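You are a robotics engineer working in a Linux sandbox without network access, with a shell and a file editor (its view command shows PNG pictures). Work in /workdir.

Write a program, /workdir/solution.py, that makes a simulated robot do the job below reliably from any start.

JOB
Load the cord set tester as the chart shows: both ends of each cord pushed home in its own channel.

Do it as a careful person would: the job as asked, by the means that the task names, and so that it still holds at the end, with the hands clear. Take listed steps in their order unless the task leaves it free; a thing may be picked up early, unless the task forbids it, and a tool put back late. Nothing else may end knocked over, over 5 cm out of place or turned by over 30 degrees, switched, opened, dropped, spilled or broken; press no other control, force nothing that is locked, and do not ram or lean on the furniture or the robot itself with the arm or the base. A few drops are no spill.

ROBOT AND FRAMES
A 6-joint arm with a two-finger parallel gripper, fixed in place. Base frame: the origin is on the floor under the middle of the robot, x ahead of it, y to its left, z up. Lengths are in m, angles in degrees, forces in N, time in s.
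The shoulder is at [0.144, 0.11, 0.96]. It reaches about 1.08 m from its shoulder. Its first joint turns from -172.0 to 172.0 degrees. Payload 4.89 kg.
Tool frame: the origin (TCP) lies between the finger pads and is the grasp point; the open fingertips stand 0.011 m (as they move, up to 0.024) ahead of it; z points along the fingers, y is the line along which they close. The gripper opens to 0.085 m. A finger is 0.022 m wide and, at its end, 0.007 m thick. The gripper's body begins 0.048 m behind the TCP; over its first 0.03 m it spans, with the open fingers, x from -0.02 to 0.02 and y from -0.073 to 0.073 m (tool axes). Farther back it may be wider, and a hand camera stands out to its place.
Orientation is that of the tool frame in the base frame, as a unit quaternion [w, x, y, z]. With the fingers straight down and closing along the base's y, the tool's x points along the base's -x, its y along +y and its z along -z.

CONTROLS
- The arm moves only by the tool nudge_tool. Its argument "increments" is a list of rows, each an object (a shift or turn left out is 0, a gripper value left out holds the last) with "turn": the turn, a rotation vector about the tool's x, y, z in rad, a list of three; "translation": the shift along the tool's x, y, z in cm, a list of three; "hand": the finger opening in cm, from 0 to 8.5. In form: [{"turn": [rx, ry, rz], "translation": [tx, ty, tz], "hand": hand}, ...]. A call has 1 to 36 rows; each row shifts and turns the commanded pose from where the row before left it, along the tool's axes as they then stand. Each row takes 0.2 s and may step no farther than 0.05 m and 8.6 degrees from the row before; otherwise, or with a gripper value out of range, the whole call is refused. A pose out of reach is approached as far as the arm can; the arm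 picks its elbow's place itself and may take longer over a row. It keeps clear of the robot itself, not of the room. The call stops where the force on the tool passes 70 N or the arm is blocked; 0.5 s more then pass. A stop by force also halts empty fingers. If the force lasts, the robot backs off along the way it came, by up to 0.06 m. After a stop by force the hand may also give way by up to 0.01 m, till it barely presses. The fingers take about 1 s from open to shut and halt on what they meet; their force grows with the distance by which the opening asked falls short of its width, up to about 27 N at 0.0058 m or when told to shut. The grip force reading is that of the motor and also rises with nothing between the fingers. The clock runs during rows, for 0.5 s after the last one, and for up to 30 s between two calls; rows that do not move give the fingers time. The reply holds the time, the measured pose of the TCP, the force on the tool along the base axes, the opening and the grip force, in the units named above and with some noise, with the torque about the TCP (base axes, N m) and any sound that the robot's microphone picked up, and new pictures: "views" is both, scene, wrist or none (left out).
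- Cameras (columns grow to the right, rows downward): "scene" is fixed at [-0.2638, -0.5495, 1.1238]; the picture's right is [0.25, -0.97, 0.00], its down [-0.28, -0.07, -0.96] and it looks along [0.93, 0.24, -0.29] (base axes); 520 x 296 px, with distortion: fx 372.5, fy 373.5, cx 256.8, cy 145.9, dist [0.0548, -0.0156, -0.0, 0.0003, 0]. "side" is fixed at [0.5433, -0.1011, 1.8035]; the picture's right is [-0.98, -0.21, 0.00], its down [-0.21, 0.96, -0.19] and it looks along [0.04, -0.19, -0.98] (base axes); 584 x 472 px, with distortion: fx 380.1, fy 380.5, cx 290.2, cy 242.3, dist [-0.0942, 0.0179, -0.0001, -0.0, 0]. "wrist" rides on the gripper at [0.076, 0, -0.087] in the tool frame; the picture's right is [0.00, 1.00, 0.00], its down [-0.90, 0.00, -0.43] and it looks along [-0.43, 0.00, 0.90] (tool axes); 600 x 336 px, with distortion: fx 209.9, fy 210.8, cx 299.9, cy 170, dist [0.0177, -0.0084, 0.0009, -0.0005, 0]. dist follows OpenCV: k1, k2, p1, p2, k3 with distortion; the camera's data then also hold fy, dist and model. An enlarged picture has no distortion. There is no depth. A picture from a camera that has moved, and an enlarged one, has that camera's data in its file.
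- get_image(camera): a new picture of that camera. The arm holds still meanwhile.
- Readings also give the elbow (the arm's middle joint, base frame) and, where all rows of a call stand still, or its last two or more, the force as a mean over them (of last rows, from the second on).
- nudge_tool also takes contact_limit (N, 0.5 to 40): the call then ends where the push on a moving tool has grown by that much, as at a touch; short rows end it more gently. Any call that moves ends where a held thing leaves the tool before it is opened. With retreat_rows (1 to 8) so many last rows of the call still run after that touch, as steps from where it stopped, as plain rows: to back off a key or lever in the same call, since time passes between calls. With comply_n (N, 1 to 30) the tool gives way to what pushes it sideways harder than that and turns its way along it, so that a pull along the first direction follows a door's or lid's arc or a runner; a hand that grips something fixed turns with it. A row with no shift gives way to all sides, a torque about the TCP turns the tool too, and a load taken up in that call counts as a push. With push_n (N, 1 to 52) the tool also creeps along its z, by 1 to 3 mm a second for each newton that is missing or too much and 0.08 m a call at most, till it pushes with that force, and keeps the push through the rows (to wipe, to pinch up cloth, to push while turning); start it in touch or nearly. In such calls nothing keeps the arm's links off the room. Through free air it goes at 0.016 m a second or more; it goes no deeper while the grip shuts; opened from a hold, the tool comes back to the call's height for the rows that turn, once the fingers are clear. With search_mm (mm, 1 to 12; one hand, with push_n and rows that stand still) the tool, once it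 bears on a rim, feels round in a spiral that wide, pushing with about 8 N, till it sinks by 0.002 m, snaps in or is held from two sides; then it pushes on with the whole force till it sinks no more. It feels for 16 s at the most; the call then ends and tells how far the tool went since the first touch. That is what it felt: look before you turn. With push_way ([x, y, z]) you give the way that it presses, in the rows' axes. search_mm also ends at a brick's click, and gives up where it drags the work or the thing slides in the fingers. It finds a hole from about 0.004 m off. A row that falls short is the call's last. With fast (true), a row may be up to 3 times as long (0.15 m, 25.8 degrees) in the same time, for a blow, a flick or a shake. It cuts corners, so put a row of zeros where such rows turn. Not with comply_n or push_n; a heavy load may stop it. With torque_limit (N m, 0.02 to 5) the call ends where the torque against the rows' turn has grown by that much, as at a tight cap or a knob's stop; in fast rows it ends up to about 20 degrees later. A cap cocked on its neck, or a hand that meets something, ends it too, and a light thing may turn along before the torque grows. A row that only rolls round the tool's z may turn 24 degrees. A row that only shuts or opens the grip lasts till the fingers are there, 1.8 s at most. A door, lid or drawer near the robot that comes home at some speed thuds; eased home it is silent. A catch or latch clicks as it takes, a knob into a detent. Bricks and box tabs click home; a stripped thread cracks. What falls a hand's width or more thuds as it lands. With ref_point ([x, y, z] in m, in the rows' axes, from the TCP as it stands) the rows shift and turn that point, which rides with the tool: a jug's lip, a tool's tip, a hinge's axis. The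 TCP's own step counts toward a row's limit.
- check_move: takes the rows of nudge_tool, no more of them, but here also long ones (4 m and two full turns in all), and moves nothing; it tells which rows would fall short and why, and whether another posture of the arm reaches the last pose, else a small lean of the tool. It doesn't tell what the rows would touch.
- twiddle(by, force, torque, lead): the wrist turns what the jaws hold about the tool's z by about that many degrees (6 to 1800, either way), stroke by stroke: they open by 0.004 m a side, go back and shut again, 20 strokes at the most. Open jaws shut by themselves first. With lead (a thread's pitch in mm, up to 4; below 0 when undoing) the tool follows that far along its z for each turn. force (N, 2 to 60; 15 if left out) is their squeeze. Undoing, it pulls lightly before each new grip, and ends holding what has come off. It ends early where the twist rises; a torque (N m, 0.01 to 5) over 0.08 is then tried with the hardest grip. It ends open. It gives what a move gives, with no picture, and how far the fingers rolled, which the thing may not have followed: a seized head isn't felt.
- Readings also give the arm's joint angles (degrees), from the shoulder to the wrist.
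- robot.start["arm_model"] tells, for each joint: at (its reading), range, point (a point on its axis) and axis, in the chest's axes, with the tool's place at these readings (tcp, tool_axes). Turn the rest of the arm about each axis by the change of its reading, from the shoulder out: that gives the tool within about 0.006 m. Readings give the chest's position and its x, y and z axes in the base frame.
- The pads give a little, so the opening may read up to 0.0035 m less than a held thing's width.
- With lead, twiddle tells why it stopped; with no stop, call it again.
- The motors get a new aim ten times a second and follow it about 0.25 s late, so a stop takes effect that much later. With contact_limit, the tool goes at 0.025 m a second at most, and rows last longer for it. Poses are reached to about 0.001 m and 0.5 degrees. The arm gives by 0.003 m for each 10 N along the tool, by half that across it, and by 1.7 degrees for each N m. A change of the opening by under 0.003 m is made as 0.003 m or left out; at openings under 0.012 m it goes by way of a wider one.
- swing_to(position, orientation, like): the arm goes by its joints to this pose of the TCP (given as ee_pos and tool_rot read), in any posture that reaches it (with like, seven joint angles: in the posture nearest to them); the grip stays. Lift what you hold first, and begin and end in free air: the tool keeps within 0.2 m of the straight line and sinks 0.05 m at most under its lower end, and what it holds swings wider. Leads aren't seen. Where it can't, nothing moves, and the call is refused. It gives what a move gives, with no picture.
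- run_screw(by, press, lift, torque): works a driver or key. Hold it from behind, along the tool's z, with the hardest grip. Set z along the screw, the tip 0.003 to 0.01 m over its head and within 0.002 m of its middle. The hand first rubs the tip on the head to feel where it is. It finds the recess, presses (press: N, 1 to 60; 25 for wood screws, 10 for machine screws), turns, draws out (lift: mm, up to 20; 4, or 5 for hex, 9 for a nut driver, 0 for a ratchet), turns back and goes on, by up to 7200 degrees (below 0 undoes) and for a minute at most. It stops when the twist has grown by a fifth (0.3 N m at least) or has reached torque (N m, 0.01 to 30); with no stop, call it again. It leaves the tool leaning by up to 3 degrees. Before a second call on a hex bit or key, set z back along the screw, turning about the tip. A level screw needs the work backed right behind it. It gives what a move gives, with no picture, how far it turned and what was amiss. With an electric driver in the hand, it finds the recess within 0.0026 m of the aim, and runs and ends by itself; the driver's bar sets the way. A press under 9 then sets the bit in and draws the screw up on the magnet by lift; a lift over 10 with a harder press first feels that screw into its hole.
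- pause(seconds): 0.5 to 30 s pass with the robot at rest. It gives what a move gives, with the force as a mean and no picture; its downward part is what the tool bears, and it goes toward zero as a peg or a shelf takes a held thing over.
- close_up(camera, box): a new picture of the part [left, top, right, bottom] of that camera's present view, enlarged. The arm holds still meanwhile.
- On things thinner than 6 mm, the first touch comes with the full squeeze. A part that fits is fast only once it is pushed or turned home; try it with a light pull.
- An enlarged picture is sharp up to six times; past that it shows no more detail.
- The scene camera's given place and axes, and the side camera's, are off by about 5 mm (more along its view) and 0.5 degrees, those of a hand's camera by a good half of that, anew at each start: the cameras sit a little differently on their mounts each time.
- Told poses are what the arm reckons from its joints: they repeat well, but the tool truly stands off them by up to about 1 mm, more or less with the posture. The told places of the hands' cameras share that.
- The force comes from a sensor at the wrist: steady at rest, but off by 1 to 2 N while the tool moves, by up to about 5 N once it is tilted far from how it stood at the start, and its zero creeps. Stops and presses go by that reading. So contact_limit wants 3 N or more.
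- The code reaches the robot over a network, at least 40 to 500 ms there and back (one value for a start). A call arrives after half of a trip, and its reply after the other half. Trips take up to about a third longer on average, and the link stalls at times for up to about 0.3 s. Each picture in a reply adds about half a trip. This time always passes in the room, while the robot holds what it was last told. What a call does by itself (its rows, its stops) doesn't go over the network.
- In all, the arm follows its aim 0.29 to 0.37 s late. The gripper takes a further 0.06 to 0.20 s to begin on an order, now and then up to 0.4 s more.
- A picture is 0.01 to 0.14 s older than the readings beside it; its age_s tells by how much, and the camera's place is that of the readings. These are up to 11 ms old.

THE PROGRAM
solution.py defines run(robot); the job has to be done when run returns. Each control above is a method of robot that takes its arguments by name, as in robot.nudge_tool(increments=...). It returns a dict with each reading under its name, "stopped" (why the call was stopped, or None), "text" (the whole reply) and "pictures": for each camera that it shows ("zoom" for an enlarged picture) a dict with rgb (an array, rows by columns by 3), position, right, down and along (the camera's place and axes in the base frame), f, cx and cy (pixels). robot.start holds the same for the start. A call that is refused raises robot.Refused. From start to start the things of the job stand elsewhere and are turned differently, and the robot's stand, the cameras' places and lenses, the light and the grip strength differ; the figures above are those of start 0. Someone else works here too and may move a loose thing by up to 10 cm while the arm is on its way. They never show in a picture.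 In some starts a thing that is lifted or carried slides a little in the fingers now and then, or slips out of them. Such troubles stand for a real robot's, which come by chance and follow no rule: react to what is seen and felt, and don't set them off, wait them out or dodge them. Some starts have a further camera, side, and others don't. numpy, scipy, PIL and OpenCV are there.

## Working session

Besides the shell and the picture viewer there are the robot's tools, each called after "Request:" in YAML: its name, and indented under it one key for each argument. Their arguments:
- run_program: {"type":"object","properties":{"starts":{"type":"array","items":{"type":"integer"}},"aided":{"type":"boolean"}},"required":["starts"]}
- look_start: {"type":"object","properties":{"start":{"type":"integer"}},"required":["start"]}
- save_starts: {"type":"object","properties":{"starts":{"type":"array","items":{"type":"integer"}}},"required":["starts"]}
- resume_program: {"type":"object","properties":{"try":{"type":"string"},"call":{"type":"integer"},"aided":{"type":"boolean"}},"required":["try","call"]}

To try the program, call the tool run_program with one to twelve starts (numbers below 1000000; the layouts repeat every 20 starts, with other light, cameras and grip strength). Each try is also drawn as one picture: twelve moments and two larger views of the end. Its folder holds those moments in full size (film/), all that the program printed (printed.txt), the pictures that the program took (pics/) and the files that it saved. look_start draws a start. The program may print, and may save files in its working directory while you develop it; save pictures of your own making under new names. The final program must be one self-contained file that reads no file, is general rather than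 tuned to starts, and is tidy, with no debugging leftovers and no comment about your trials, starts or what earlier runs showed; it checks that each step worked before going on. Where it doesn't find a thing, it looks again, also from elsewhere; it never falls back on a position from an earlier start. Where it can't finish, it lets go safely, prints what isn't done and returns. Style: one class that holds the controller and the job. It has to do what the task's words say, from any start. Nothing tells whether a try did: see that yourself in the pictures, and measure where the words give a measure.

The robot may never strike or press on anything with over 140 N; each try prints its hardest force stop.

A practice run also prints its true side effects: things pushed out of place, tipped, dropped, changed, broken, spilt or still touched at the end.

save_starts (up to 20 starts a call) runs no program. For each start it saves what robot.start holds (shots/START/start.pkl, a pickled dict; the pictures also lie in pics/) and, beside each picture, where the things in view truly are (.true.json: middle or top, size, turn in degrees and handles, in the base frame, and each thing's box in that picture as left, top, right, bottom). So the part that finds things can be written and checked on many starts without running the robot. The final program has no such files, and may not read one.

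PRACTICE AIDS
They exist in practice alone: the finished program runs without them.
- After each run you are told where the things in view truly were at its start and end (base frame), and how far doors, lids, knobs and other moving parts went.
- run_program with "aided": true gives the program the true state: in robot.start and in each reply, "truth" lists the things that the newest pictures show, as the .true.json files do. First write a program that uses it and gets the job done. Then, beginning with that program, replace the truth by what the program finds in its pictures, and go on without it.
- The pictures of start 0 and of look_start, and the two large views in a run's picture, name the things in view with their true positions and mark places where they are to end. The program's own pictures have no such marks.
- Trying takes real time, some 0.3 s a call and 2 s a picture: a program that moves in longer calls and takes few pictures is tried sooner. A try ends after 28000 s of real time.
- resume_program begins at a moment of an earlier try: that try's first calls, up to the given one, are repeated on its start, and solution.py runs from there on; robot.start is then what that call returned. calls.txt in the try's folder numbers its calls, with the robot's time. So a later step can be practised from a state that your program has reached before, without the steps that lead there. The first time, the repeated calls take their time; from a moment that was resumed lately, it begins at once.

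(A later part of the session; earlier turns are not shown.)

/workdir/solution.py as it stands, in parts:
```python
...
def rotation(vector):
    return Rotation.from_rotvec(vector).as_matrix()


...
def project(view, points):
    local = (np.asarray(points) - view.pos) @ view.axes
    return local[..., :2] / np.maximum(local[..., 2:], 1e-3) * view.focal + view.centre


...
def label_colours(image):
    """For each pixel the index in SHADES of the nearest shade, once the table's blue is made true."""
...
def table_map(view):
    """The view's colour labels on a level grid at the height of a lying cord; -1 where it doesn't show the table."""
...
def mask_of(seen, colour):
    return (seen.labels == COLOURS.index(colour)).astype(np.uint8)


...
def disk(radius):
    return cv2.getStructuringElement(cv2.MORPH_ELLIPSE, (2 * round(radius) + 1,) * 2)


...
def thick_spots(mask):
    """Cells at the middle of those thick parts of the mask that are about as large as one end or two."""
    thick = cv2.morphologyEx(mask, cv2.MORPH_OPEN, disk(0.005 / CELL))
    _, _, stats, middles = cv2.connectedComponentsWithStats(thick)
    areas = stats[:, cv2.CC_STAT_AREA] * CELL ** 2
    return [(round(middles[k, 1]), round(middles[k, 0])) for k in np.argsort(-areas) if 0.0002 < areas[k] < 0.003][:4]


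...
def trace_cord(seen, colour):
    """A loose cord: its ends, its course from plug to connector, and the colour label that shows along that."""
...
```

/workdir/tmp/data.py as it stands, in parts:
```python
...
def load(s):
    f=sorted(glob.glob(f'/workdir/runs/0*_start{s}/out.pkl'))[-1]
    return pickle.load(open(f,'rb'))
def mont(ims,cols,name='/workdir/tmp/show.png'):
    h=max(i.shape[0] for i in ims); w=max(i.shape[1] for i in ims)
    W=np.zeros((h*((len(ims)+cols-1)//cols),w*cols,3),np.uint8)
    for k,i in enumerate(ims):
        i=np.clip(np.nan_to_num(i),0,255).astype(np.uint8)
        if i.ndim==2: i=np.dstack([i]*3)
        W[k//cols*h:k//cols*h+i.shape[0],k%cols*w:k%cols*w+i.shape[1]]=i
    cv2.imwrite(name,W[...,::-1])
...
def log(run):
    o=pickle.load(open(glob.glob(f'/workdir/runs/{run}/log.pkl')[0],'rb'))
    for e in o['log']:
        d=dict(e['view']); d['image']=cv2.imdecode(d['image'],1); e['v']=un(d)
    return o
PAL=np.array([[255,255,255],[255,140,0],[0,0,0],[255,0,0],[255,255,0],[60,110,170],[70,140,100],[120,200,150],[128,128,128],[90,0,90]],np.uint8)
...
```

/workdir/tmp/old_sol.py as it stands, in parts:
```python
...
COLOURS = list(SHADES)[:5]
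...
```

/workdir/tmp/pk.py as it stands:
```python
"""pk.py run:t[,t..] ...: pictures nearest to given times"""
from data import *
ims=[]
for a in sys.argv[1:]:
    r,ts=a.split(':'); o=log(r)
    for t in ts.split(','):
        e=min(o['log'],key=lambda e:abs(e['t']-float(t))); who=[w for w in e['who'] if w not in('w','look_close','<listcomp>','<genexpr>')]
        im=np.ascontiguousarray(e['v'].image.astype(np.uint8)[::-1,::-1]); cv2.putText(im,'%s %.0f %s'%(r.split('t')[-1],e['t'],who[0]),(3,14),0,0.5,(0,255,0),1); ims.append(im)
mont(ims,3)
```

```bash
cd /workdir; sed -n 150,200p <(grep -v "_shift" runs/023*219*/log.txt | cut -c1-190); cd tmp; cat > o1.py <<'E'
from data import *
import solution as S
o=log('023_start219')
ims=[]
for e in o['log']:
    if (308<e['t']<332 or 830<e['t']<850) and 'look_down' in e['who']:
        v=e['v']; m=S.table_map(v); sp=S.thick_spots(S.mask_of(m,'orange'))
        print('%.0f'%e['t'],v.pos.round(2),[m.grid[s][:2].round(3).tolist() for s in sp])
        if v.pos[0]>0.2:
            ims+= [v.image[::-1,::-1], PAL[S.label_colours(v.image)][::-1,::-1]]
mont(ims,2)
E
python3 o1.py
```

```text
t897 unplug ['orange'] -> None 
t908 survey  -> [['orange'], ['orange']] 
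t908 next_move  -> ['orange', -0.125] 
t921 take_loop  -> 1.5708 open 4.0
t944 carry ['orange', -0.1] -> True 
t948 find_in_lane ['orange'] -> plug [-134.6  -91.7    9. ] 0° s0.91 
t956 take_end ['plug', array([-134.6,  -91.7,    9. ])] -> True open 24.1
t956 gauge_grip ['plug [-134.6  -91.7    9. ] 0° s0.91'] -> True pitch 0.5 grip [-1.8 -0.  18.9]
     t964 stop:  heard: None F [-0.4 -1.4  0.3] open 0.0241 y -11.3
     t967 stop:  heard: snap F [ -0.2 -18.9   2.3] open 0.0241 y 1.2
t968 push_home ['orange', 'plug'] -> True 
t974 find_in_lane ['orange'] -> connector [-61.4 -90.1   8. ] -26° s0.91 
t982 take_end ['connector', array([-61.4, -90.1,   8. ])] -> True open 21.2
t982 gauge_grip ['connector [-61.4 -90.1   8. ] -26° s0.91'] -> True pitch 0.0 grip [-2.8  0.1 19.5]
     t990 stop:  heard: None F [ 4.8 -5.4 -0.8] open 0.0209 y -11.2
     t993 stop:  heard: snap F [  6.  -21.6   4. ] open 0.0212 y 1.1
t994 push_home ['orange', 'connector'] -> True 
     t1002 stop: in row 5: the force on the tool passed its limit at  heard: None F [12.  -1.5 -9.1] open 0.0853 y -23.6
Traceback (most recent call last):
  File "solution.py", line 1190, in work
    try: w()
         ~^^
  File "solution.py", line 1112, in work
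    self.inspect(colour, kind)
    ~~~~~~~~~~~~^^^^^^^^^^^^^^
  File "solution.py", line 1175, in w
    r=m(*a,**k); _p('t%.0f'%j.reply['t'],name,fmt(a[:2]) if name not in('next_move','survey','take_loop','shortfall') else '','->',fmt(r),'open %.1f'%(j.reply['opening']*1000) if name.starts
  File "solution.py", line 1026, in inspect
    self.travel_near(self.home(colour, kind) + [0, -back, 0.09], np.radians([0, lean, 0]), WIDE_OPEN)
    ~~~~~~~~~~~~~~~~^^^^^^^^^^^^^^^^^^^^^^^^^^^^^^^^^^^^^^^^^^^^^^^^^^^^^^^^^^^^^^^^^^^^^^^^^^^^^^^^^
  File "solution.py", line 719, in travel_near
    self.travel(pos, np.array(angles), hand)
    ~~~~~~~~~~~^^^^^^^^^^^^^^^^^^^^^^^^^^^^^
  File "solution.py", line 710, in travel
    raise RuntimeError(f"the arm was stopped on its way: {self.reply['stopped']}")
RuntimeError: the arm was stopped on its way: stopped in row 5: the force on the tool passed its limit at 103 N (the readings are from after the stop); the commanded pose is now the measured

     t1011 stop: in row 2: the force on the tool passed its limit at  heard: None F [ 21.6  -3.8 -21.1] open 0.0551 y -32.0
seated {'white': {'plug', 'connector'}, 'orange': {'plug', 'connector'}, 'black': {'plug', 'connector'}, 'red': {'plug', 'connector'}, 'yellow': {'plug', 'connector'}} table namespace(left=n
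311 [ 0.28 -0.28  0.47] []
314 [ 0.   -0.28  0.47] []
318 [-0.28 -0.28  0.48] []
323 [ 0.4  -0.12  0.5 ] []
327 [ 0.   -0.19  0.5 ] []
331 [-0.4  -0.12  0.5 ] []
837 [-0.28 -0.29  0.47] []
841 [ 0.   -0.29  0.47] []
844 [ 0.28 -0.29  0.47] [[0.399, -0.087], [0.469, -0.071]]
847 [ 0.4  -0.35  0.5 ] []
849 [ 0.5  -0.18  0.5 ] [[0.395, -0.092], [0.465, -0.083]]
```

View /workdir/tmp/show.png

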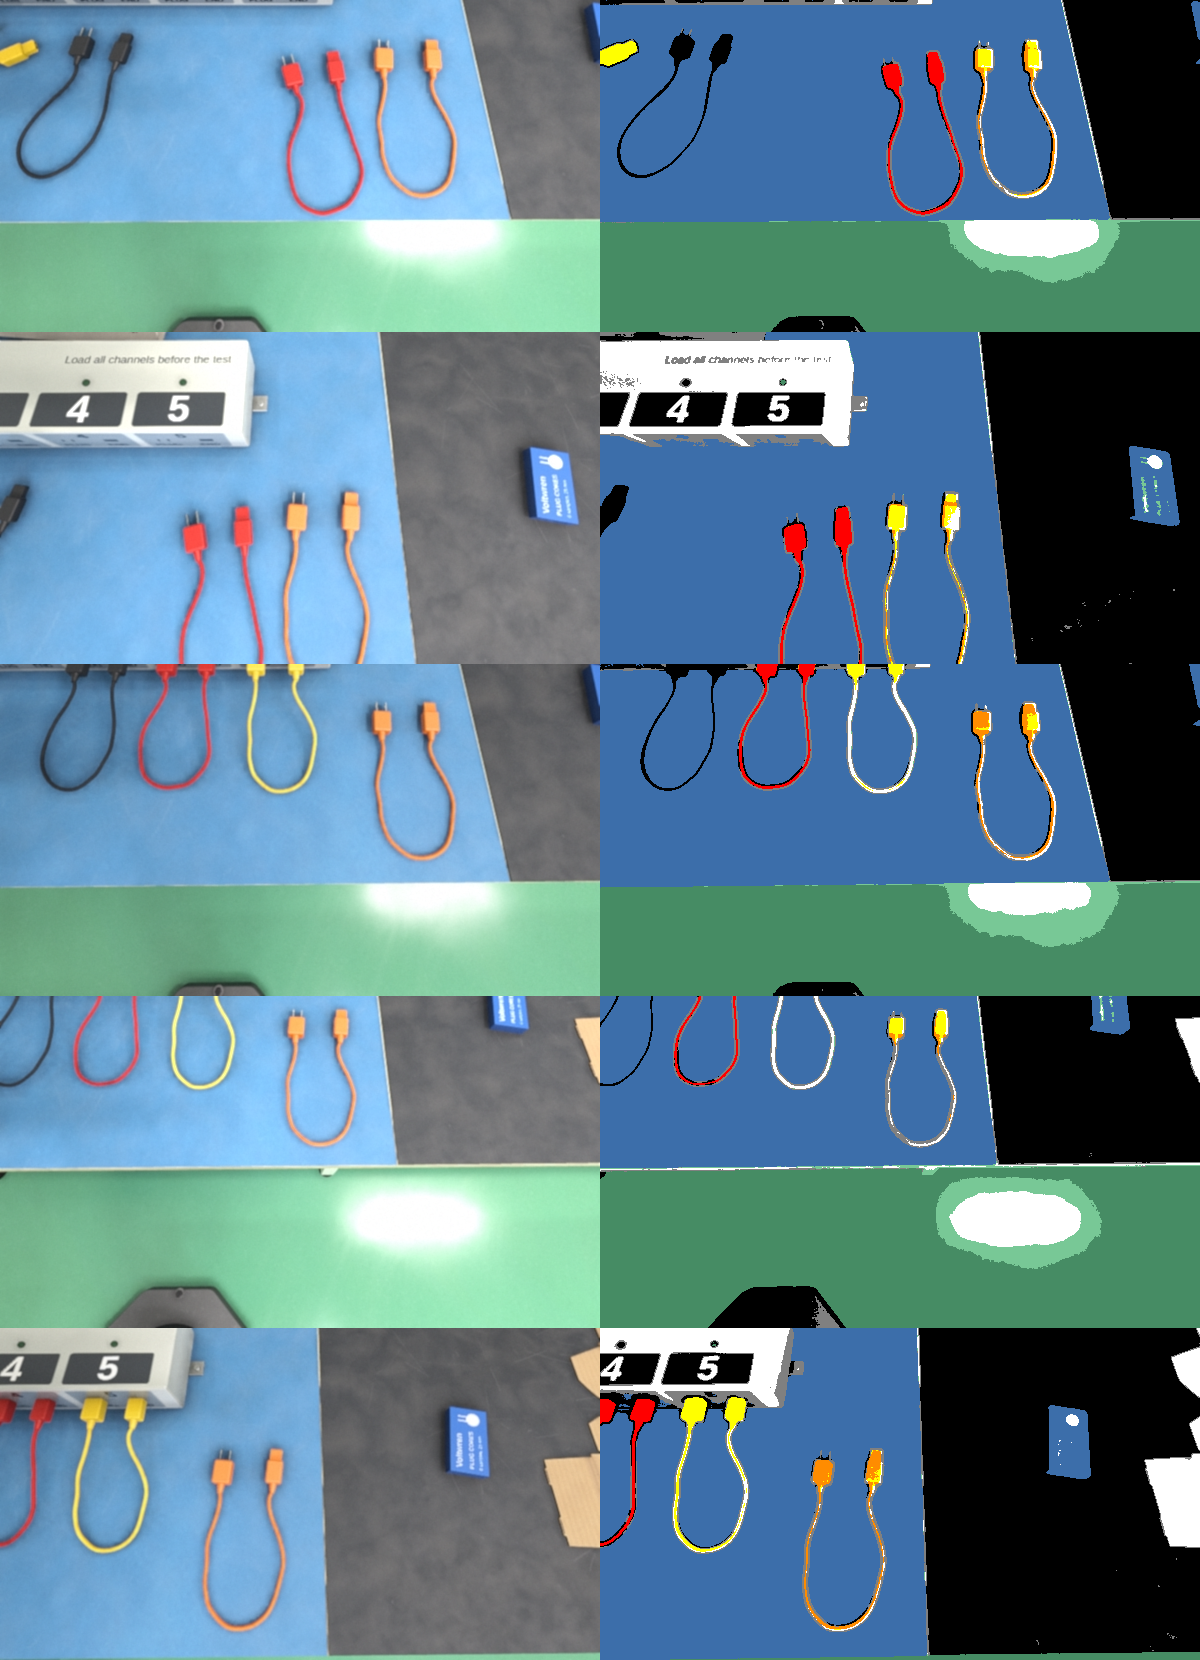

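```bash
cd /workdir/tmp; ls ../runs | sed 's/_start.*//' | sort | uniq -c | tr '\n' ' '; cat > c1.py <<'E'
from data import *
import solution as S, re, os
rows=[]
for d in sorted(glob.glob('/workdir/runs/0*/log.pkl')):
    r=d.split('/')[-2]
    if int(r[:3])<9: continue
    try: o=log(r)
    except Exception as ex: print(r,ex); continue
    # the top face of ends whose place is known: held (gauge_grip), seated (seat_gap)
    for e in o['log']:
        if 'gauge_grip' in e['who'] and e['grip'] is not None and 'colour' in e['ctx']:
            v=e['v']; p=e['pose'][0]+e['pose'][1]@e['grip']+[0,0,0.008]
            px=S.project(v,p).round().astype(int)
            if not(8<px[0]<590 and 8<px[1]<328): continue
            col=np.median(v.image[px[1]-5:px[1]+6,px[0]-5:px[0]+6].reshape(-1,3),0)
            im=v.image; blue=(im[...,2]>1.4*im[...,0])&(im[...,2]>im[...,1])&(im[...,2]>60)
            rows.append((r,e['t'],e['ctx']['colour'],col,np.median(im[blue],0)))
pickle.dump(rows,open('c1.pkl','wb'))
for c in S.COLOURS:
    print(c)
    rr=sorted([x for x in rows if x[2]==c],key=lambda x:x[4][2])
    for x in rr[::max(1,len(rr)//12)]: print('  ',x[0],x[3],x[4])
E
python3 c1.py
```

```text
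      1 003       1 004       1 005       1 006       1 007       3 008      12 009       1 010       4 011       5 012       4 013       4 014       4 015      12 016       5 017       5 018       6 019       1 020       1 021       1 022      12 023 white
   015_start31 [112. 109. 100.] [ 53.  80. 100.]
   023_start218 [107. 109. 102.] [ 51.  82. 106.]
   023_start218 [108. 110. 101.] [ 53.  86. 112.]
   016_start119 [133. 135. 125.] [ 57.  91. 118.]
   023_start212 [105. 107. 101.] [ 58.  92. 120.]
   016_start103 [124. 127. 124.] [ 58.  93. 125.]
   016_start105 [123. 129. 124.] [ 59.  96. 127.]
   023_start217 [158. 157. 147.] [ 64. 101. 131.]
   022_start109 [112. 112. 106.] [ 65. 101. 133.]
   016_start101 [122. 121. 112.] [ 72. 110. 140.]
   015_start20 [137. 139. 135.] [ 69. 109. 146.]
   016_start107 [163. 161. 153.] [ 82. 124. 159.]
   023_start211 [169. 168. 159.] [ 87. 136. 176.]
orange
   023_start209 [125.  66.  28.] [ 50.  80. 104.]
   016_start108 [127.  62.  25.] [ 63.  91. 111.]
   019_start39 [100.  57.  33.] [ 55.  88. 117.]
   019_start39 [144.  74.  31.] [ 58.  91. 122.]
   023_start229 [162.  83.  35.] [ 63.  94. 124.]
   023_start216 [122.  67.  39.] [ 72. 103. 128.]
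   023_start231 [107.  61.  35.] [ 65. 100. 131.]
   019_start109 [151.  81.  41.] [ 66. 103. 135.]
   023_start215 [129.  73.  40.] [ 71. 110. 138.]
   019_start33 [139.  77.  41.] [ 66. 105. 142.]
   015_start27 [131.  71.  41.] [ 73. 110. 147.]
   019_start32 [154.  88.  45.] [ 69. 115. 154.]
   023_start211 [204. 110.  52.] [ 91. 139. 179.]
black
   023_start209 [29. 31. 30.] [ 49.  79. 103.]
   016_start108 [44. 42. 38.] [ 70. 102. 122.]
   015_start31 [47. 46. 43.] [ 69. 103. 128.]
   016_start106 [46. 47. 46.] [ 64. 101. 131.]
   023_start212 [43. 44. 43.] [ 65. 102. 133.]
   019_start51 [45. 49. 49.] [ 64. 105. 138.]
   023_start216 [53. 50. 47.] [ 79. 114. 142.]
   016_start101 [50. 50. 50.] [ 76. 117. 147.]
   015_start27 [55. 54. 56.] [ 77. 116. 153.]
   019_start33 [53. 55. 56.] [ 74. 118. 157.]
   015_start23 [48. 51. 53.] [ 74. 119. 162.]
   023_start211 [52. 53. 52.] [ 89. 135. 174.]
   023_start219 [54. 54. 54.] [ 95. 146. 187.]
red
   015_start31 [102.  34.  30.] [ 58.  86. 106.]
   016_start108 [95. 35. 29.] [ 67.  97. 117.]
   019_start29 [99. 40. 36.] [ 62.  95. 120.]
   019_start51 [107.  42.  40.] [ 60.  97. 126.]
   023_start212 [105.  38.  36.] [ 64.  99. 130.]
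   016_start114 [105.  38.  36.] [ 67. 103. 133.]
   023_start229 [114.  45.  42.] [ 69. 104. 135.]
   016_start109 [129.  45.  43.] [ 69. 107. 139.]
   016_start100 [130.  48.  43.] [ 80. 117. 144.]
   016_start106 [114.  47.  43.] [ 74. 113. 146.]
   015_start27 [127.  44.  43.] [ 78. 117. 154.]
   015_start23 [120.  48.  47.] [ 75. 120. 162.]
   015_start20 [125.  48.  46.] [ 80. 125. 165.]
   023_start211 [140.  56.  52.] [ 90. 136. 174.]
   023_start211 [153.  59.  55.] [102. 156. 199.]
yellow
   019_start29 [109.  92.  33.] [ 53.  82. 103.]
   023_start209 [98. 84. 32.] [ 52.  83. 107.]
   023_start229 [123. 102.  38.] [ 58.  89. 115.]
   023_start216 [131. 101.  34.] [ 68.  96. 119.]
   023_start231 [123. 102.  37.] [ 61.  94. 121.]
   021_start109 [130. 108.  40.] [ 61.  94. 123.]
   023_start218 [127. 107.  36.] [ 62.  98. 125.]
   023_start218 [135. 115.  41.] [ 63. 100. 127.]
   023_start217 [131. 111.  44.] [ 67. 104. 131.]
   023_start229 [161. 133.  42.] [ 68. 104. 135.]
   015_start23 [160. 138.  51.] [ 67. 105. 142.]
   016_start114 [144. 118.  41.] [ 76. 114. 148.]
   015_start20 [142. 119.  43.] [ 76. 118. 157.]
   016_start107 [170. 141.  50.] [ 89. 133. 168.]
   023_start211 [170. 142.  50.] [100. 152. 192.]
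```

```bash
cd /workdir/tmp; cat > c2.py <<'E'
from data import *
import solution as S
o=log('023_start219')
for e in o['log']:
    if (308<e['t']<332 or 830<e['t']<850) and 'look_down' in e['who']:
        v=e['v']; im=v.image
        if v.pos[0]<0.2: continue
        blue=(im[...,2]>1.4*im[...,0])&(im[...,2]>im[...,1])&(im[...,2]>60)
        warm=(im[...,0]>1.25*im[...,2]).astype(np.uint8); warm=cv2.erode(warm,S.disk(4))
        n,lab,st,mid=cv2.connectedComponentsWithStats(warm)
        print('%.0f'%e['t'],'table',np.median(im[blue],0),np.percentile(im[blue],95,axis=0))
        for k in range(1,n):
            if st[k,4]>20: print('    ',mid[k].round(),st[k,4],np.median(im[lab==k],0))
E
python3 c2.py; grep -n "SHADES" -A12 ../solution.py | head -14
```

```text
311 table [121. 181. 230.] [146. 205. 255.]
     [307. 255.] 183 [255.  80.  73.]
     [264. 262.] 188 [255.  83.  76.]
     [168. 274.] 219 [255. 194. 113.]
     [216. 271.] 196 [255. 192. 109.]
     [584. 278.] 324 [245. 206.  55.]
323 table [125. 185. 236.] [146. 205. 255.]
     [404. 125.] 301 [255.  79.  71.]
     [356. 135.] 290 [255.   82.   74.5]
     [249. 150.] 284 [255. 203. 126.]
     [303. 146.] 251 [255. 195. 112.]
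844 table [109. 163. 208.] [131. 187. 233.]
     [170. 275.] 226 [255. 176. 102.]
     [218. 272.] 196 [255. 172.  96.]
     [343. 327.] 110 [254.5 237.   93. ]
     [393. 327.] 86 [224.   63.   56.5]
     [433. 327.] 132 [217.  59.  54.]
     [304. 327.] 75 [255. 241. 101.]
847 table [121. 180. 230.] [142. 205. 255.]
     [  7. 287.] 656 [255. 220. 169.]
     [259. 302.] 133 [255. 194. 110.]
     [303. 300.] 128 [255. 189. 103.]
849 table [111. 165. 211.] [127. 183. 230.]
     [ 20. 162.] 3471 [232. 197. 151.]
     [325. 190.] 230 [254.5 173.   98. ]
     [377. 187.] 235 [255. 168.  91.]
     [  2. 229.] 114 [232. 197. 151.]
     [505. 250.] 327 [226. 189.  46.]
     [464. 250.] 243 [239. 204.  54.]
     [557. 248.] 245 [164.  46.  42.]
     [595. 250.] 183 [146.  40.  37.]
     [  9. 290.] 731 [236. 200. 152.]
41:SHADES = {  # colour, with the least and most light on it
42-    "white": ((243, 243, 242), 0.62, 1.2),
43-    "orange": ((250, 138, 56), 0.5, 1.2),
44-    "black": ((52, 54, 56), 0.2, 1.6),
45-    "red": ((215, 61, 58), 0.45, 1.25),
46-    "yellow": ((230, 196, 51), 0.5, 1.25),
47-    "table": ((85, 134, 180), 0.5, 1.35),
48-    "floor": ((102, 165, 133), 0.5, 1.4),
49-    "sheen": ((165, 215, 185), 0.8, 1.25),
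50-    "grey": ((125, 128, 132), 0.85, 1.05),
51-}
52:COLOURS = list(SHADES)[:5]
53-VIVID = ("orange", "red", "yellow")
54:TABLE = list(SHADES).index("table")
```

```bash
cd /workdir/tmp; cp ../solution.py old_sol.py; cat > c3.py <<'E'
"""reference pixels of traced cords in logged survey pictures"""
from data import *
import old_sol as S
from multiprocessing import Pool
cv2.setNumThreads(1)
def one(d):
    r=d.split('/')[-2]; o=log(r); out=[]
    es=[e for e in o['log'] if 'look_down' in e['who'] and e['v'].pos[2]>0.4]
    right=[e for e in es[3:] if e['v'].pos[0]>0.2][:1]; left=[e for e in es[3:] if e['v'].pos[0]<-0.2][:1]
    for e in es[:3]+right+left:
        v=e['v']; m=S.table_map(v); ref={}
        for c in S.COLOURS:
            cord=S.trace_cord(m,c)
            if cord:
                g=np.stack(np.meshgrid(np.linspace(-.008,.008,7),np.linspace(-.012,.012,9),[0.008]),-1).reshape(-1,3)
                ends=np.vstack([en.middle+g@S.rotation(en.heading*S.UP).T for en in cord.ends.values()])
                ref[c]=(S.project(v,ends),S.project(v,cord.course[8:-8]))
        out.append((r,e['t'],e['view'],ref))
    return out
if __name__=='__main__':
    ds=[d for d in sorted(glob.glob('/workdir/runs/0*/log.pkl')) if d.split('/')[-2][:3] in('009','011','012','013','016','023')]
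    with Pool(2) as p: R=sum(p.map(one,ds,1),[])
    pickle.dump(R,open('c3.pkl','wb')); print(len(R),sum(len(x[3]) for x in R))
E
time OMP_NUM_THREADS=1 OPENBLAS_NUM_THREADS=1 python3 c3.py
```

```text
185 519
real	4m21.079s
user	8m6.444s
sys	0m14.718s
```

```bash
cd /workdir/tmp; python3 pk.py 023_start219:948,956,968,974,982,986,994,996,1000; cat ../runs/023_start219/calls.txt | tail -22 | cut -c1-160
```

```text
459 970.3 s nudge_tool
460 970.6 s close_up
461 972.4 s nudge_tool
462 973.9 s nudge_tool
463 974.2 s close_up
464 976.9 s nudge_tool
465 980.8 s nudge_tool
466 982.5 s nudge_tool
467 982.9 s close_up
468 986.4 s nudge_tool
469 986.7 s close_up
470 988.5 s nudge_tool
471 990.5 s nudge_tool
472 993.2 s nudge_tool
473 994.3 s nudge_tool
474 997.1 s nudge_tool
475 997.5 s close_up
476 999.3 s nudge_tool
477 1002.0 s nudge_tool
478 1008.0 s nudge_tool
479 1010.1 s nudge_tool
480 1011.3 s nudge_tool
```

View /workdir/tmp/show.png

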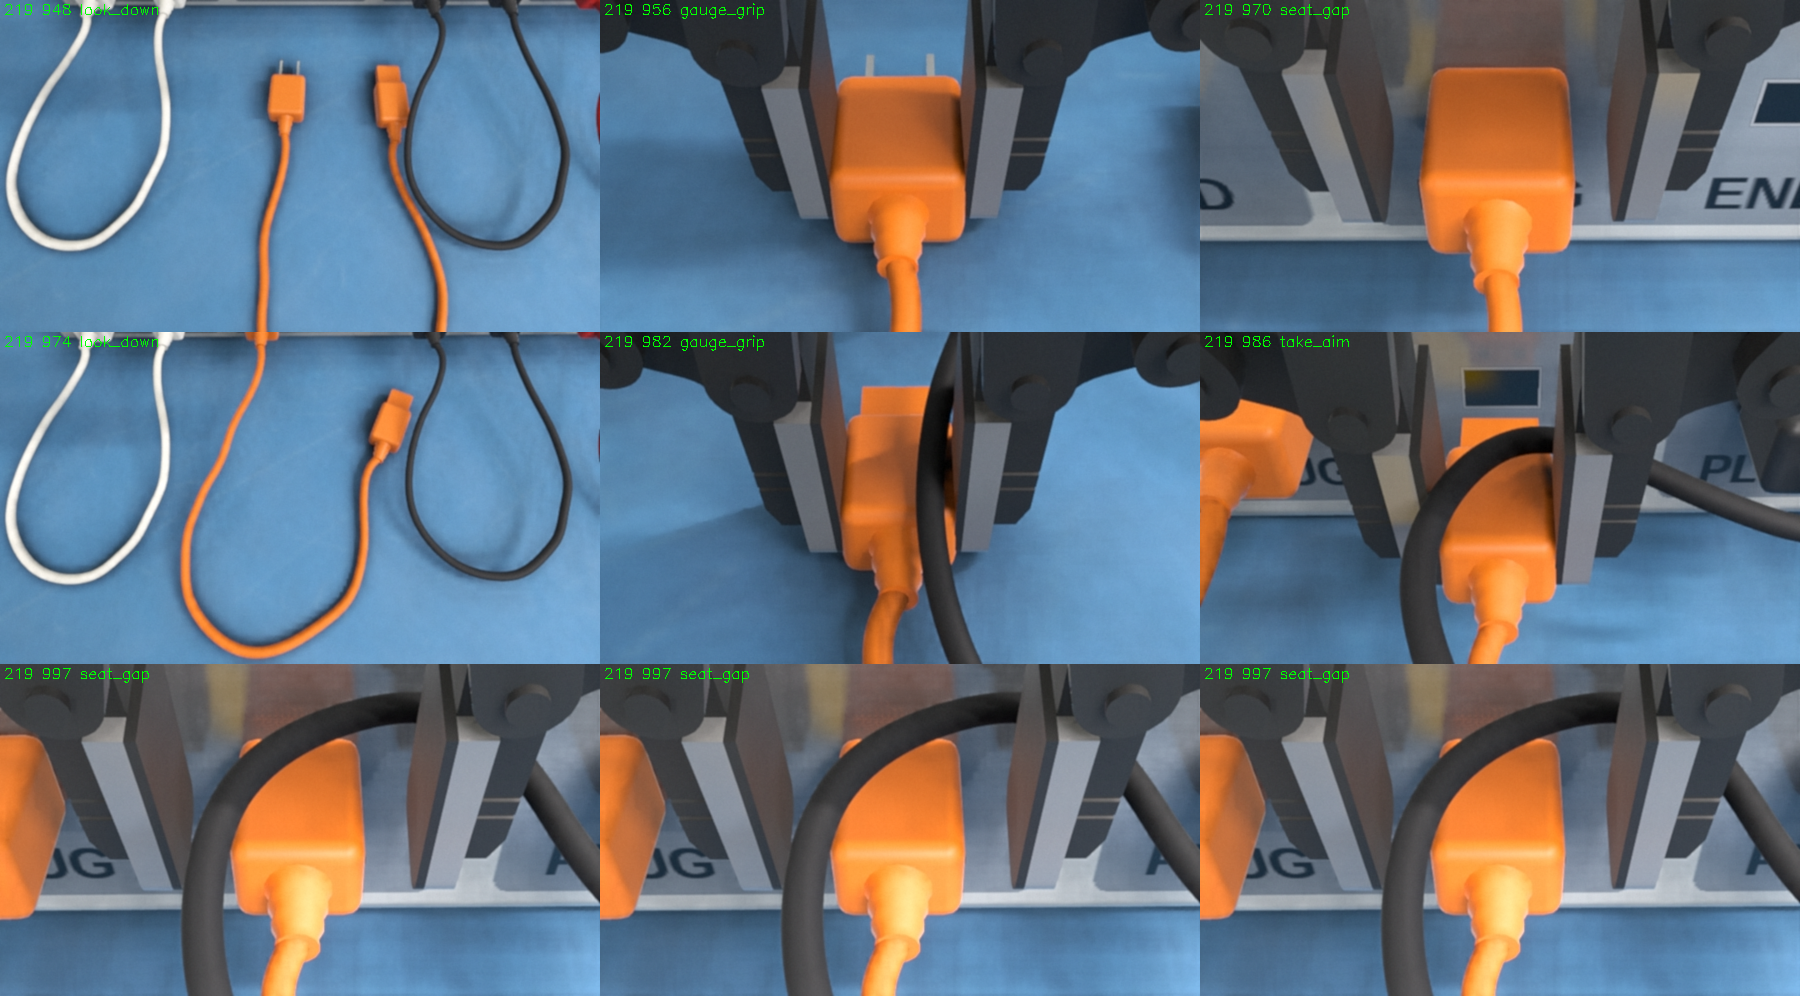

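```bash
cd /workdir/tmp; cat > c4.py <<'E'
from data import *
import old_sol as S, time
from scipy.spatial import cKDTree
from multiprocessing import Pool
cv2.setNumThreads(1)
SH=S.SHADES
def gain_of(image):
    blue=(image[...,2]>1.4*image[...,0])&(image[...,2]>image[...,1])&(image[...,2]>60)
    return np.median(image[blue],0)/SH['table'][0] if blue.sum()>200 else np.ones(3)
def make(sheens,mix=(0,),hi={}):
    def f(image):
        image=np.nan_to_num(image); g=gain_of(image); pal=[];lab=[]
        for k,(n,(c,a,b)) in enumerate(SH.items()):
            for l in np.linspace(a,hi.get(n,b),24):
                for s in (sheens if n in S.VIVID else (0,)):
                    col=np.array(c)*l; col=col+s*(col@[.299,.587,.114]-col)
                    pal.append(np.minimum(col,255/g)); lab.append(k)
        q,inv=np.unique((image.astype(np.int32)>>2)@[4096,64,1],return_inverse=True)
        cols=np.stack([q>>12,(q>>6)&63,q&63],-1)*4+1.5
        return np.array(lab)[cKDTree(pal).query(cols/g)[1]][inv].reshape(image.shape[:2])
    return f
V={'old':S.label_colours,'clip':make((0,)),'des.15':make((0,.15)),'des.3':make((0,.15,.3)),'des.45':make((0,.15,.3,.45))}
def one(x):
    r,t,vd,ref=x; im=cv2.imdecode(vd['image'],1).astype(np.float32); b=gain_of(im)[2]*180; out={}
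    if not ref: return out
    for tgt in (0,110,230,250):
        i2=im if not tgt else np.clip(im*tgt/b,0,255).round()
        if tgt and tgt<b and b>200: continue
        for n,f in V.items():
            L=f(i2).astype(np.float32)
            for c,(e,k) in ref.items():
                at=lambda p:L[np.clip(p[:,1].round().astype(int),0,335),np.clip(p[:,0].round().astype(int),0,599)]
                out[(tgt,n,c)]=((at(e)==S.COLOURS.index(c)).mean(),(at(k)==S.COLOURS.index(c)).mean())
    return out
if __name__=='__main__':
    R=pickle.load(open('c3.pkl','rb'))[::2]
    with Pool(2) as p: O=p.map(one,R,4)
    for tgt in (0,110,230,250):
        for n in V:
            s='%3d %-7s'%(tgt,n)
            for c in S.COLOURS:
                a=np.array([o[(tgt,n,c)] for o in O if (tgt,n,c) in o]); s+=' | %s %.2f/%.2f %.2f/%.2f'%(c[0],a[:,0].mean(),a[:,0].min(),a[:,1].mean(),a[:,1].min())
            print(s)
E
time OMP_NUM_THREADS=1 OPENBLAS_NUM_THREADS=1 python3 c4.py
```

```text
  0 old     | w 1.00/0.95 0.99/0.83 | o 0.98/0.65 1.00/0.96 | b 0.99/0.95 0.99/0.96 | r 0.99/0.90 1.00/0.96 | y 0.99/0.95 0.99/0.91
  0 clip    | w 0.94/0.01 0.92/0.00 | o 0.99/0.95 1.00/0.97 | b 0.99/0.96 0.99/0.96 | r 0.99/0.95 1.00/0.96 | y 0.99/0.87 0.95/0.10
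  0 des.15  | w 0.95/0.01 0.94/0.00 | o 0.99/0.96 1.00/0.97 | b 0.99/0.96 0.99/0.96 | r 0.99/0.96 1.00/0.97 | y 1.00/0.93 0.98/0.44
  0 des.3   | w 0.94/0.01 0.92/0.00 | o 1.00/0.98 1.00/0.97 | b 0.99/0.96 0.99/0.96 | r 1.00/0.96 1.00/0.97 | y 1.00/0.98 0.99/0.92
  0 des.45  | w 0.95/0.01 0.94/0.00 | o 1.00/0.98 1.00/0.97 | b 0.99/0.96 0.99/0.96 | r 1.00/0.98 1.00/0.97 | y 1.00/0.98 0.99/0.93
110 old     | w 1.00/0.96 0.99/0.83 | o 0.99/0.83 1.00/0.97 | b 0.99/0.95 0.99/0.96 | r 0.99/0.95 1.00/0.97 | y 0.99/0.95 0.99/0.91
110 clip    | w 1.00/0.95 0.99/0.83 | o 0.98/0.83 1.00/0.97 | b 0.99/0.95 0.99/0.92 | r 0.99/0.95 1.00/0.97 | y 0.99/0.95 0.99/0.91
110 des.15  | w 1.00/0.95 0.99/0.82 | o 0.99/0.87 1.00/0.97 | b 0.99/0.95 0.99/0.92 | r 0.99/0.96 1.00/0.97 | y 1.00/0.97 0.99/0.92
110 des.3   | w 1.00/0.95 0.99/0.82 | o 1.00/0.97 1.00/0.97 | b 0.99/0.95 0.99/0.92 | r 0.99/0.97 1.00/0.97 | y 1.00/0.98 0.99/0.93
110 des.45  | w 1.00/0.95 0.99/0.82 | o 1.00/0.99 1.00/0.97 | b 0.99/0.95 0.99/0.92 | r 1.00/0.98 1.00/0.97 | y 1.00/0.98 0.99/0.94
230 old     | w 1.00/0.96 0.99/0.83 | o 0.56/0.00 0.83/0.12 | b 0.99/0.95 0.99/0.96 | r 0.98/0.90 1.00/0.97 | y 0.97/0.92 0.98/0.91
230 clip    | w 0.73/0.00 0.74/0.00 | o 0.98/0.93 0.99/0.96 | b 0.99/0.96 0.99/0.96 | r 0.99/0.96 1.00/0.96 | y 0.96/0.89 0.74/0.26
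230 des.15  | w 0.73/0.00 0.74/0.00 | o 0.99/0.95 1.00/0.97 | b 0.99/0.96 0.99/0.96 | r 0.99/0.96 1.00/0.97 | y 0.98/0.93 0.89/0.28
230 des.3   | w 0.73/0.00 0.74/0.00 | o 0.99/0.89 1.00/0.97 | b 0.99/0.96 0.99/0.96 | r 1.00/0.98 1.00/0.97 | y 0.99/0.96 0.95/0.67
230 des.45  | w 0.73/0.00 0.74/0.00 | o 1.00/0.91 1.00/0.97 | b 0.99/0.96 0.99/0.96 | r 1.00/0.98 1.00/0.97 | y 1.00/0.98 0.95/0.70
250 old     | w 1.00/0.95 0.99/0.83 | o 0.25/0.00 0.57/0.04 | b 0.99/0.95 0.99/0.96 | r 0.97/0.71 1.00/0.96 | y 0.96/0.91 0.97/0.86
250 clip    | w 0.40/0.00 0.40/0.00 | o 0.98/0.93 0.99/0.94 | b 0.99/0.95 0.99/0.96 | r 0.99/0.96 1.00/0.97 | y 0.88/0.44 0.47/0.00
250 des.15  | w 0.38/0.00 0.39/0.00 | o 0.97/0.75 0.99/0.96 | b 0.99/0.95 0.99/0.96 | r 1.00/0.96 1.00/0.97 | y 0.98/0.93 0.89/0.53
250 des.3   | w 0.38/0.00 0.38/0.00 | o 0.96/0.73 1.00/0.96 | b 0.99/0.95 0.99/0.96 | r 1.00/0.98 1.00/0.97 | y 0.98/0.93 0.92/0.65
250 des.45  | w 0.23/0.00 0.23/0.00 | o 0.96/0.73 0.99/0.90 | b 0.99/0.95 0.99/0.96 | r 1.00/0.99 1.00/0.97 | y 0.99/0.94 0.92/0.67
real	0m30.723s
user	0m56.182s
sys	0m3.782s
```

```bash
cd /workdir/tmp; sed -i "s|pal.append(np.minimum(col,255/g))|pal.append(np.minimum(col,255/g) if k<6 else col)|; s|^V=.*|V={'old':S.label_colours,'des.2':make((0,.1,.2)),'des.3':make((0,.15,.3)),'des.3hi':make((0,.15,.3),hi={'orange':1.3})}|" c4.py; time OMP_NUM_THREADS=1 OPENBLAS_NUM_THREADS=1 python3 c4.py; cat > c5.py <<'E'
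from c4 import *
ims=[]
for r,ts in (('023_start219',(311,847,32)),('023_start211',(31,74)),('023_start209',(36,))):
    o=log(r)
    for t in ts:
        v=min(o['log'],key=lambda e:abs(e['t']-t))['v']
        ims+=[v.image[::-1,::-1]]+[PAL[V[n](v.image)][::-1,::-1] for n in('old','des.3')]
mont(ims,3)
E
python3 c5.py
```

```text
  0 old     | w 1.00/0.95 0.99/0.83 | o 0.98/0.65 1.00/0.96 | b 0.99/0.95 0.99/0.96 | r 0.99/0.90 1.00/0.96 | y 0.99/0.95 0.99/0.91
  0 des.2   | w 1.00/0.95 0.99/0.83 | o 1.00/0.96 1.00/0.97 | b 0.99/0.96 0.99/0.96 | r 0.99/0.96 1.00/0.97 | y 1.00/0.95 0.99/0.84
  0 des.3   | w 1.00/0.95 0.99/0.83 | o 1.00/0.98 1.00/0.97 | b 0.99/0.96 0.99/0.96 | r 1.00/0.96 1.00/0.97 | y 1.00/0.98 0.99/0.92
  0 des.3hi | w 1.00/0.95 0.99/0.83 | o 1.00/0.98 1.00/0.97 | b 0.99/0.96 0.99/0.96 | r 1.00/0.96 1.00/0.97 | y 1.00/0.94 0.98/0.66
110 old     | w 1.00/0.96 0.99/0.83 | o 0.99/0.83 1.00/0.97 | b 0.99/0.95 0.99/0.96 | r 0.99/0.95 1.00/0.97 | y 0.99/0.95 0.99/0.91
110 des.2   | w 1.00/0.95 0.99/0.82 | o 0.99/0.88 1.00/0.97 | b 0.99/0.95 0.99/0.92 | r 0.99/0.96 1.00/0.97 | y 1.00/0.98 0.99/0.92
110 des.3   | w 1.00/0.95 0.99/0.82 | o 1.00/0.97 1.00/0.97 | b 0.99/0.95 0.99/0.92 | r 0.99/0.97 1.00/0.97 | y 1.00/0.98 0.99/0.93
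110 des.3hi | w 1.00/0.95 0.99/0.82 | o 1.00/0.97 1.00/0.97 | b 0.99/0.95 0.99/0.92 | r 0.99/0.97 1.00/0.97 | y 1.00/0.98 0.99/0.93
230 old     | w 1.00/0.96 0.99/0.83 | o 0.56/0.00 0.83/0.12 | b 0.99/0.95 0.99/0.96 | r 0.98/0.90 1.00/0.97 | y 0.97/0.92 0.98/0.91
230 des.2   | w 1.00/0.94 0.99/0.83 | o 0.99/0.87 1.00/0.97 | b 0.99/0.96 0.99/0.96 | r 0.99/0.97 1.00/0.97 | y 0.98/0.95 0.93/0.32
230 des.3   | w 1.00/0.94 0.99/0.83 | o 0.99/0.89 1.00/0.97 | b 0.99/0.96 0.99/0.96 | r 1.00/0.98 1.00/0.97 | y 0.99/0.96 0.95/0.67
230 des.3hi | w 1.00/0.94 0.99/0.83 | o 0.99/0.89 1.00/0.97 | b 0.99/0.96 0.99/0.96 | r 1.00/0.98 1.00/0.97 | y 0.99/0.94 0.86/0.49
250 old     | w 1.00/0.95 0.99/0.83 | o 0.25/0.00 0.57/0.04 | b 0.99/0.95 0.99/0.96 | r 0.97/0.71 1.00/0.96 | y 0.96/0.91 0.97/0.86
250 des.2   | w 1.00/0.94 0.99/0.83 | o 0.96/0.51 1.00/0.97 | b 0.99/0.95 0.99/0.96 | r 1.00/0.98 1.00/0.97 | y 0.98/0.93 0.91/0.58
250 des.3   | w 1.00/0.94 0.99/0.83 | o 0.96/0.73 1.00/0.96 | b 0.99/0.95 0.99/0.96 | r 1.00/0.98 1.00/0.97 | y 0.98/0.93 0.92/0.65
250 des.3hi | w 1.00/0.94 0.99/0.83 | o 0.97/0.67 1.00/0.96 | b 0.99/0.95 0.99/0.96 | r 1.00/0.98 1.00/0.97 | y 0.95/0.70 0.82/0.35
real	0m26.313s
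user	0m47.519s
sys	0m3.230s
```

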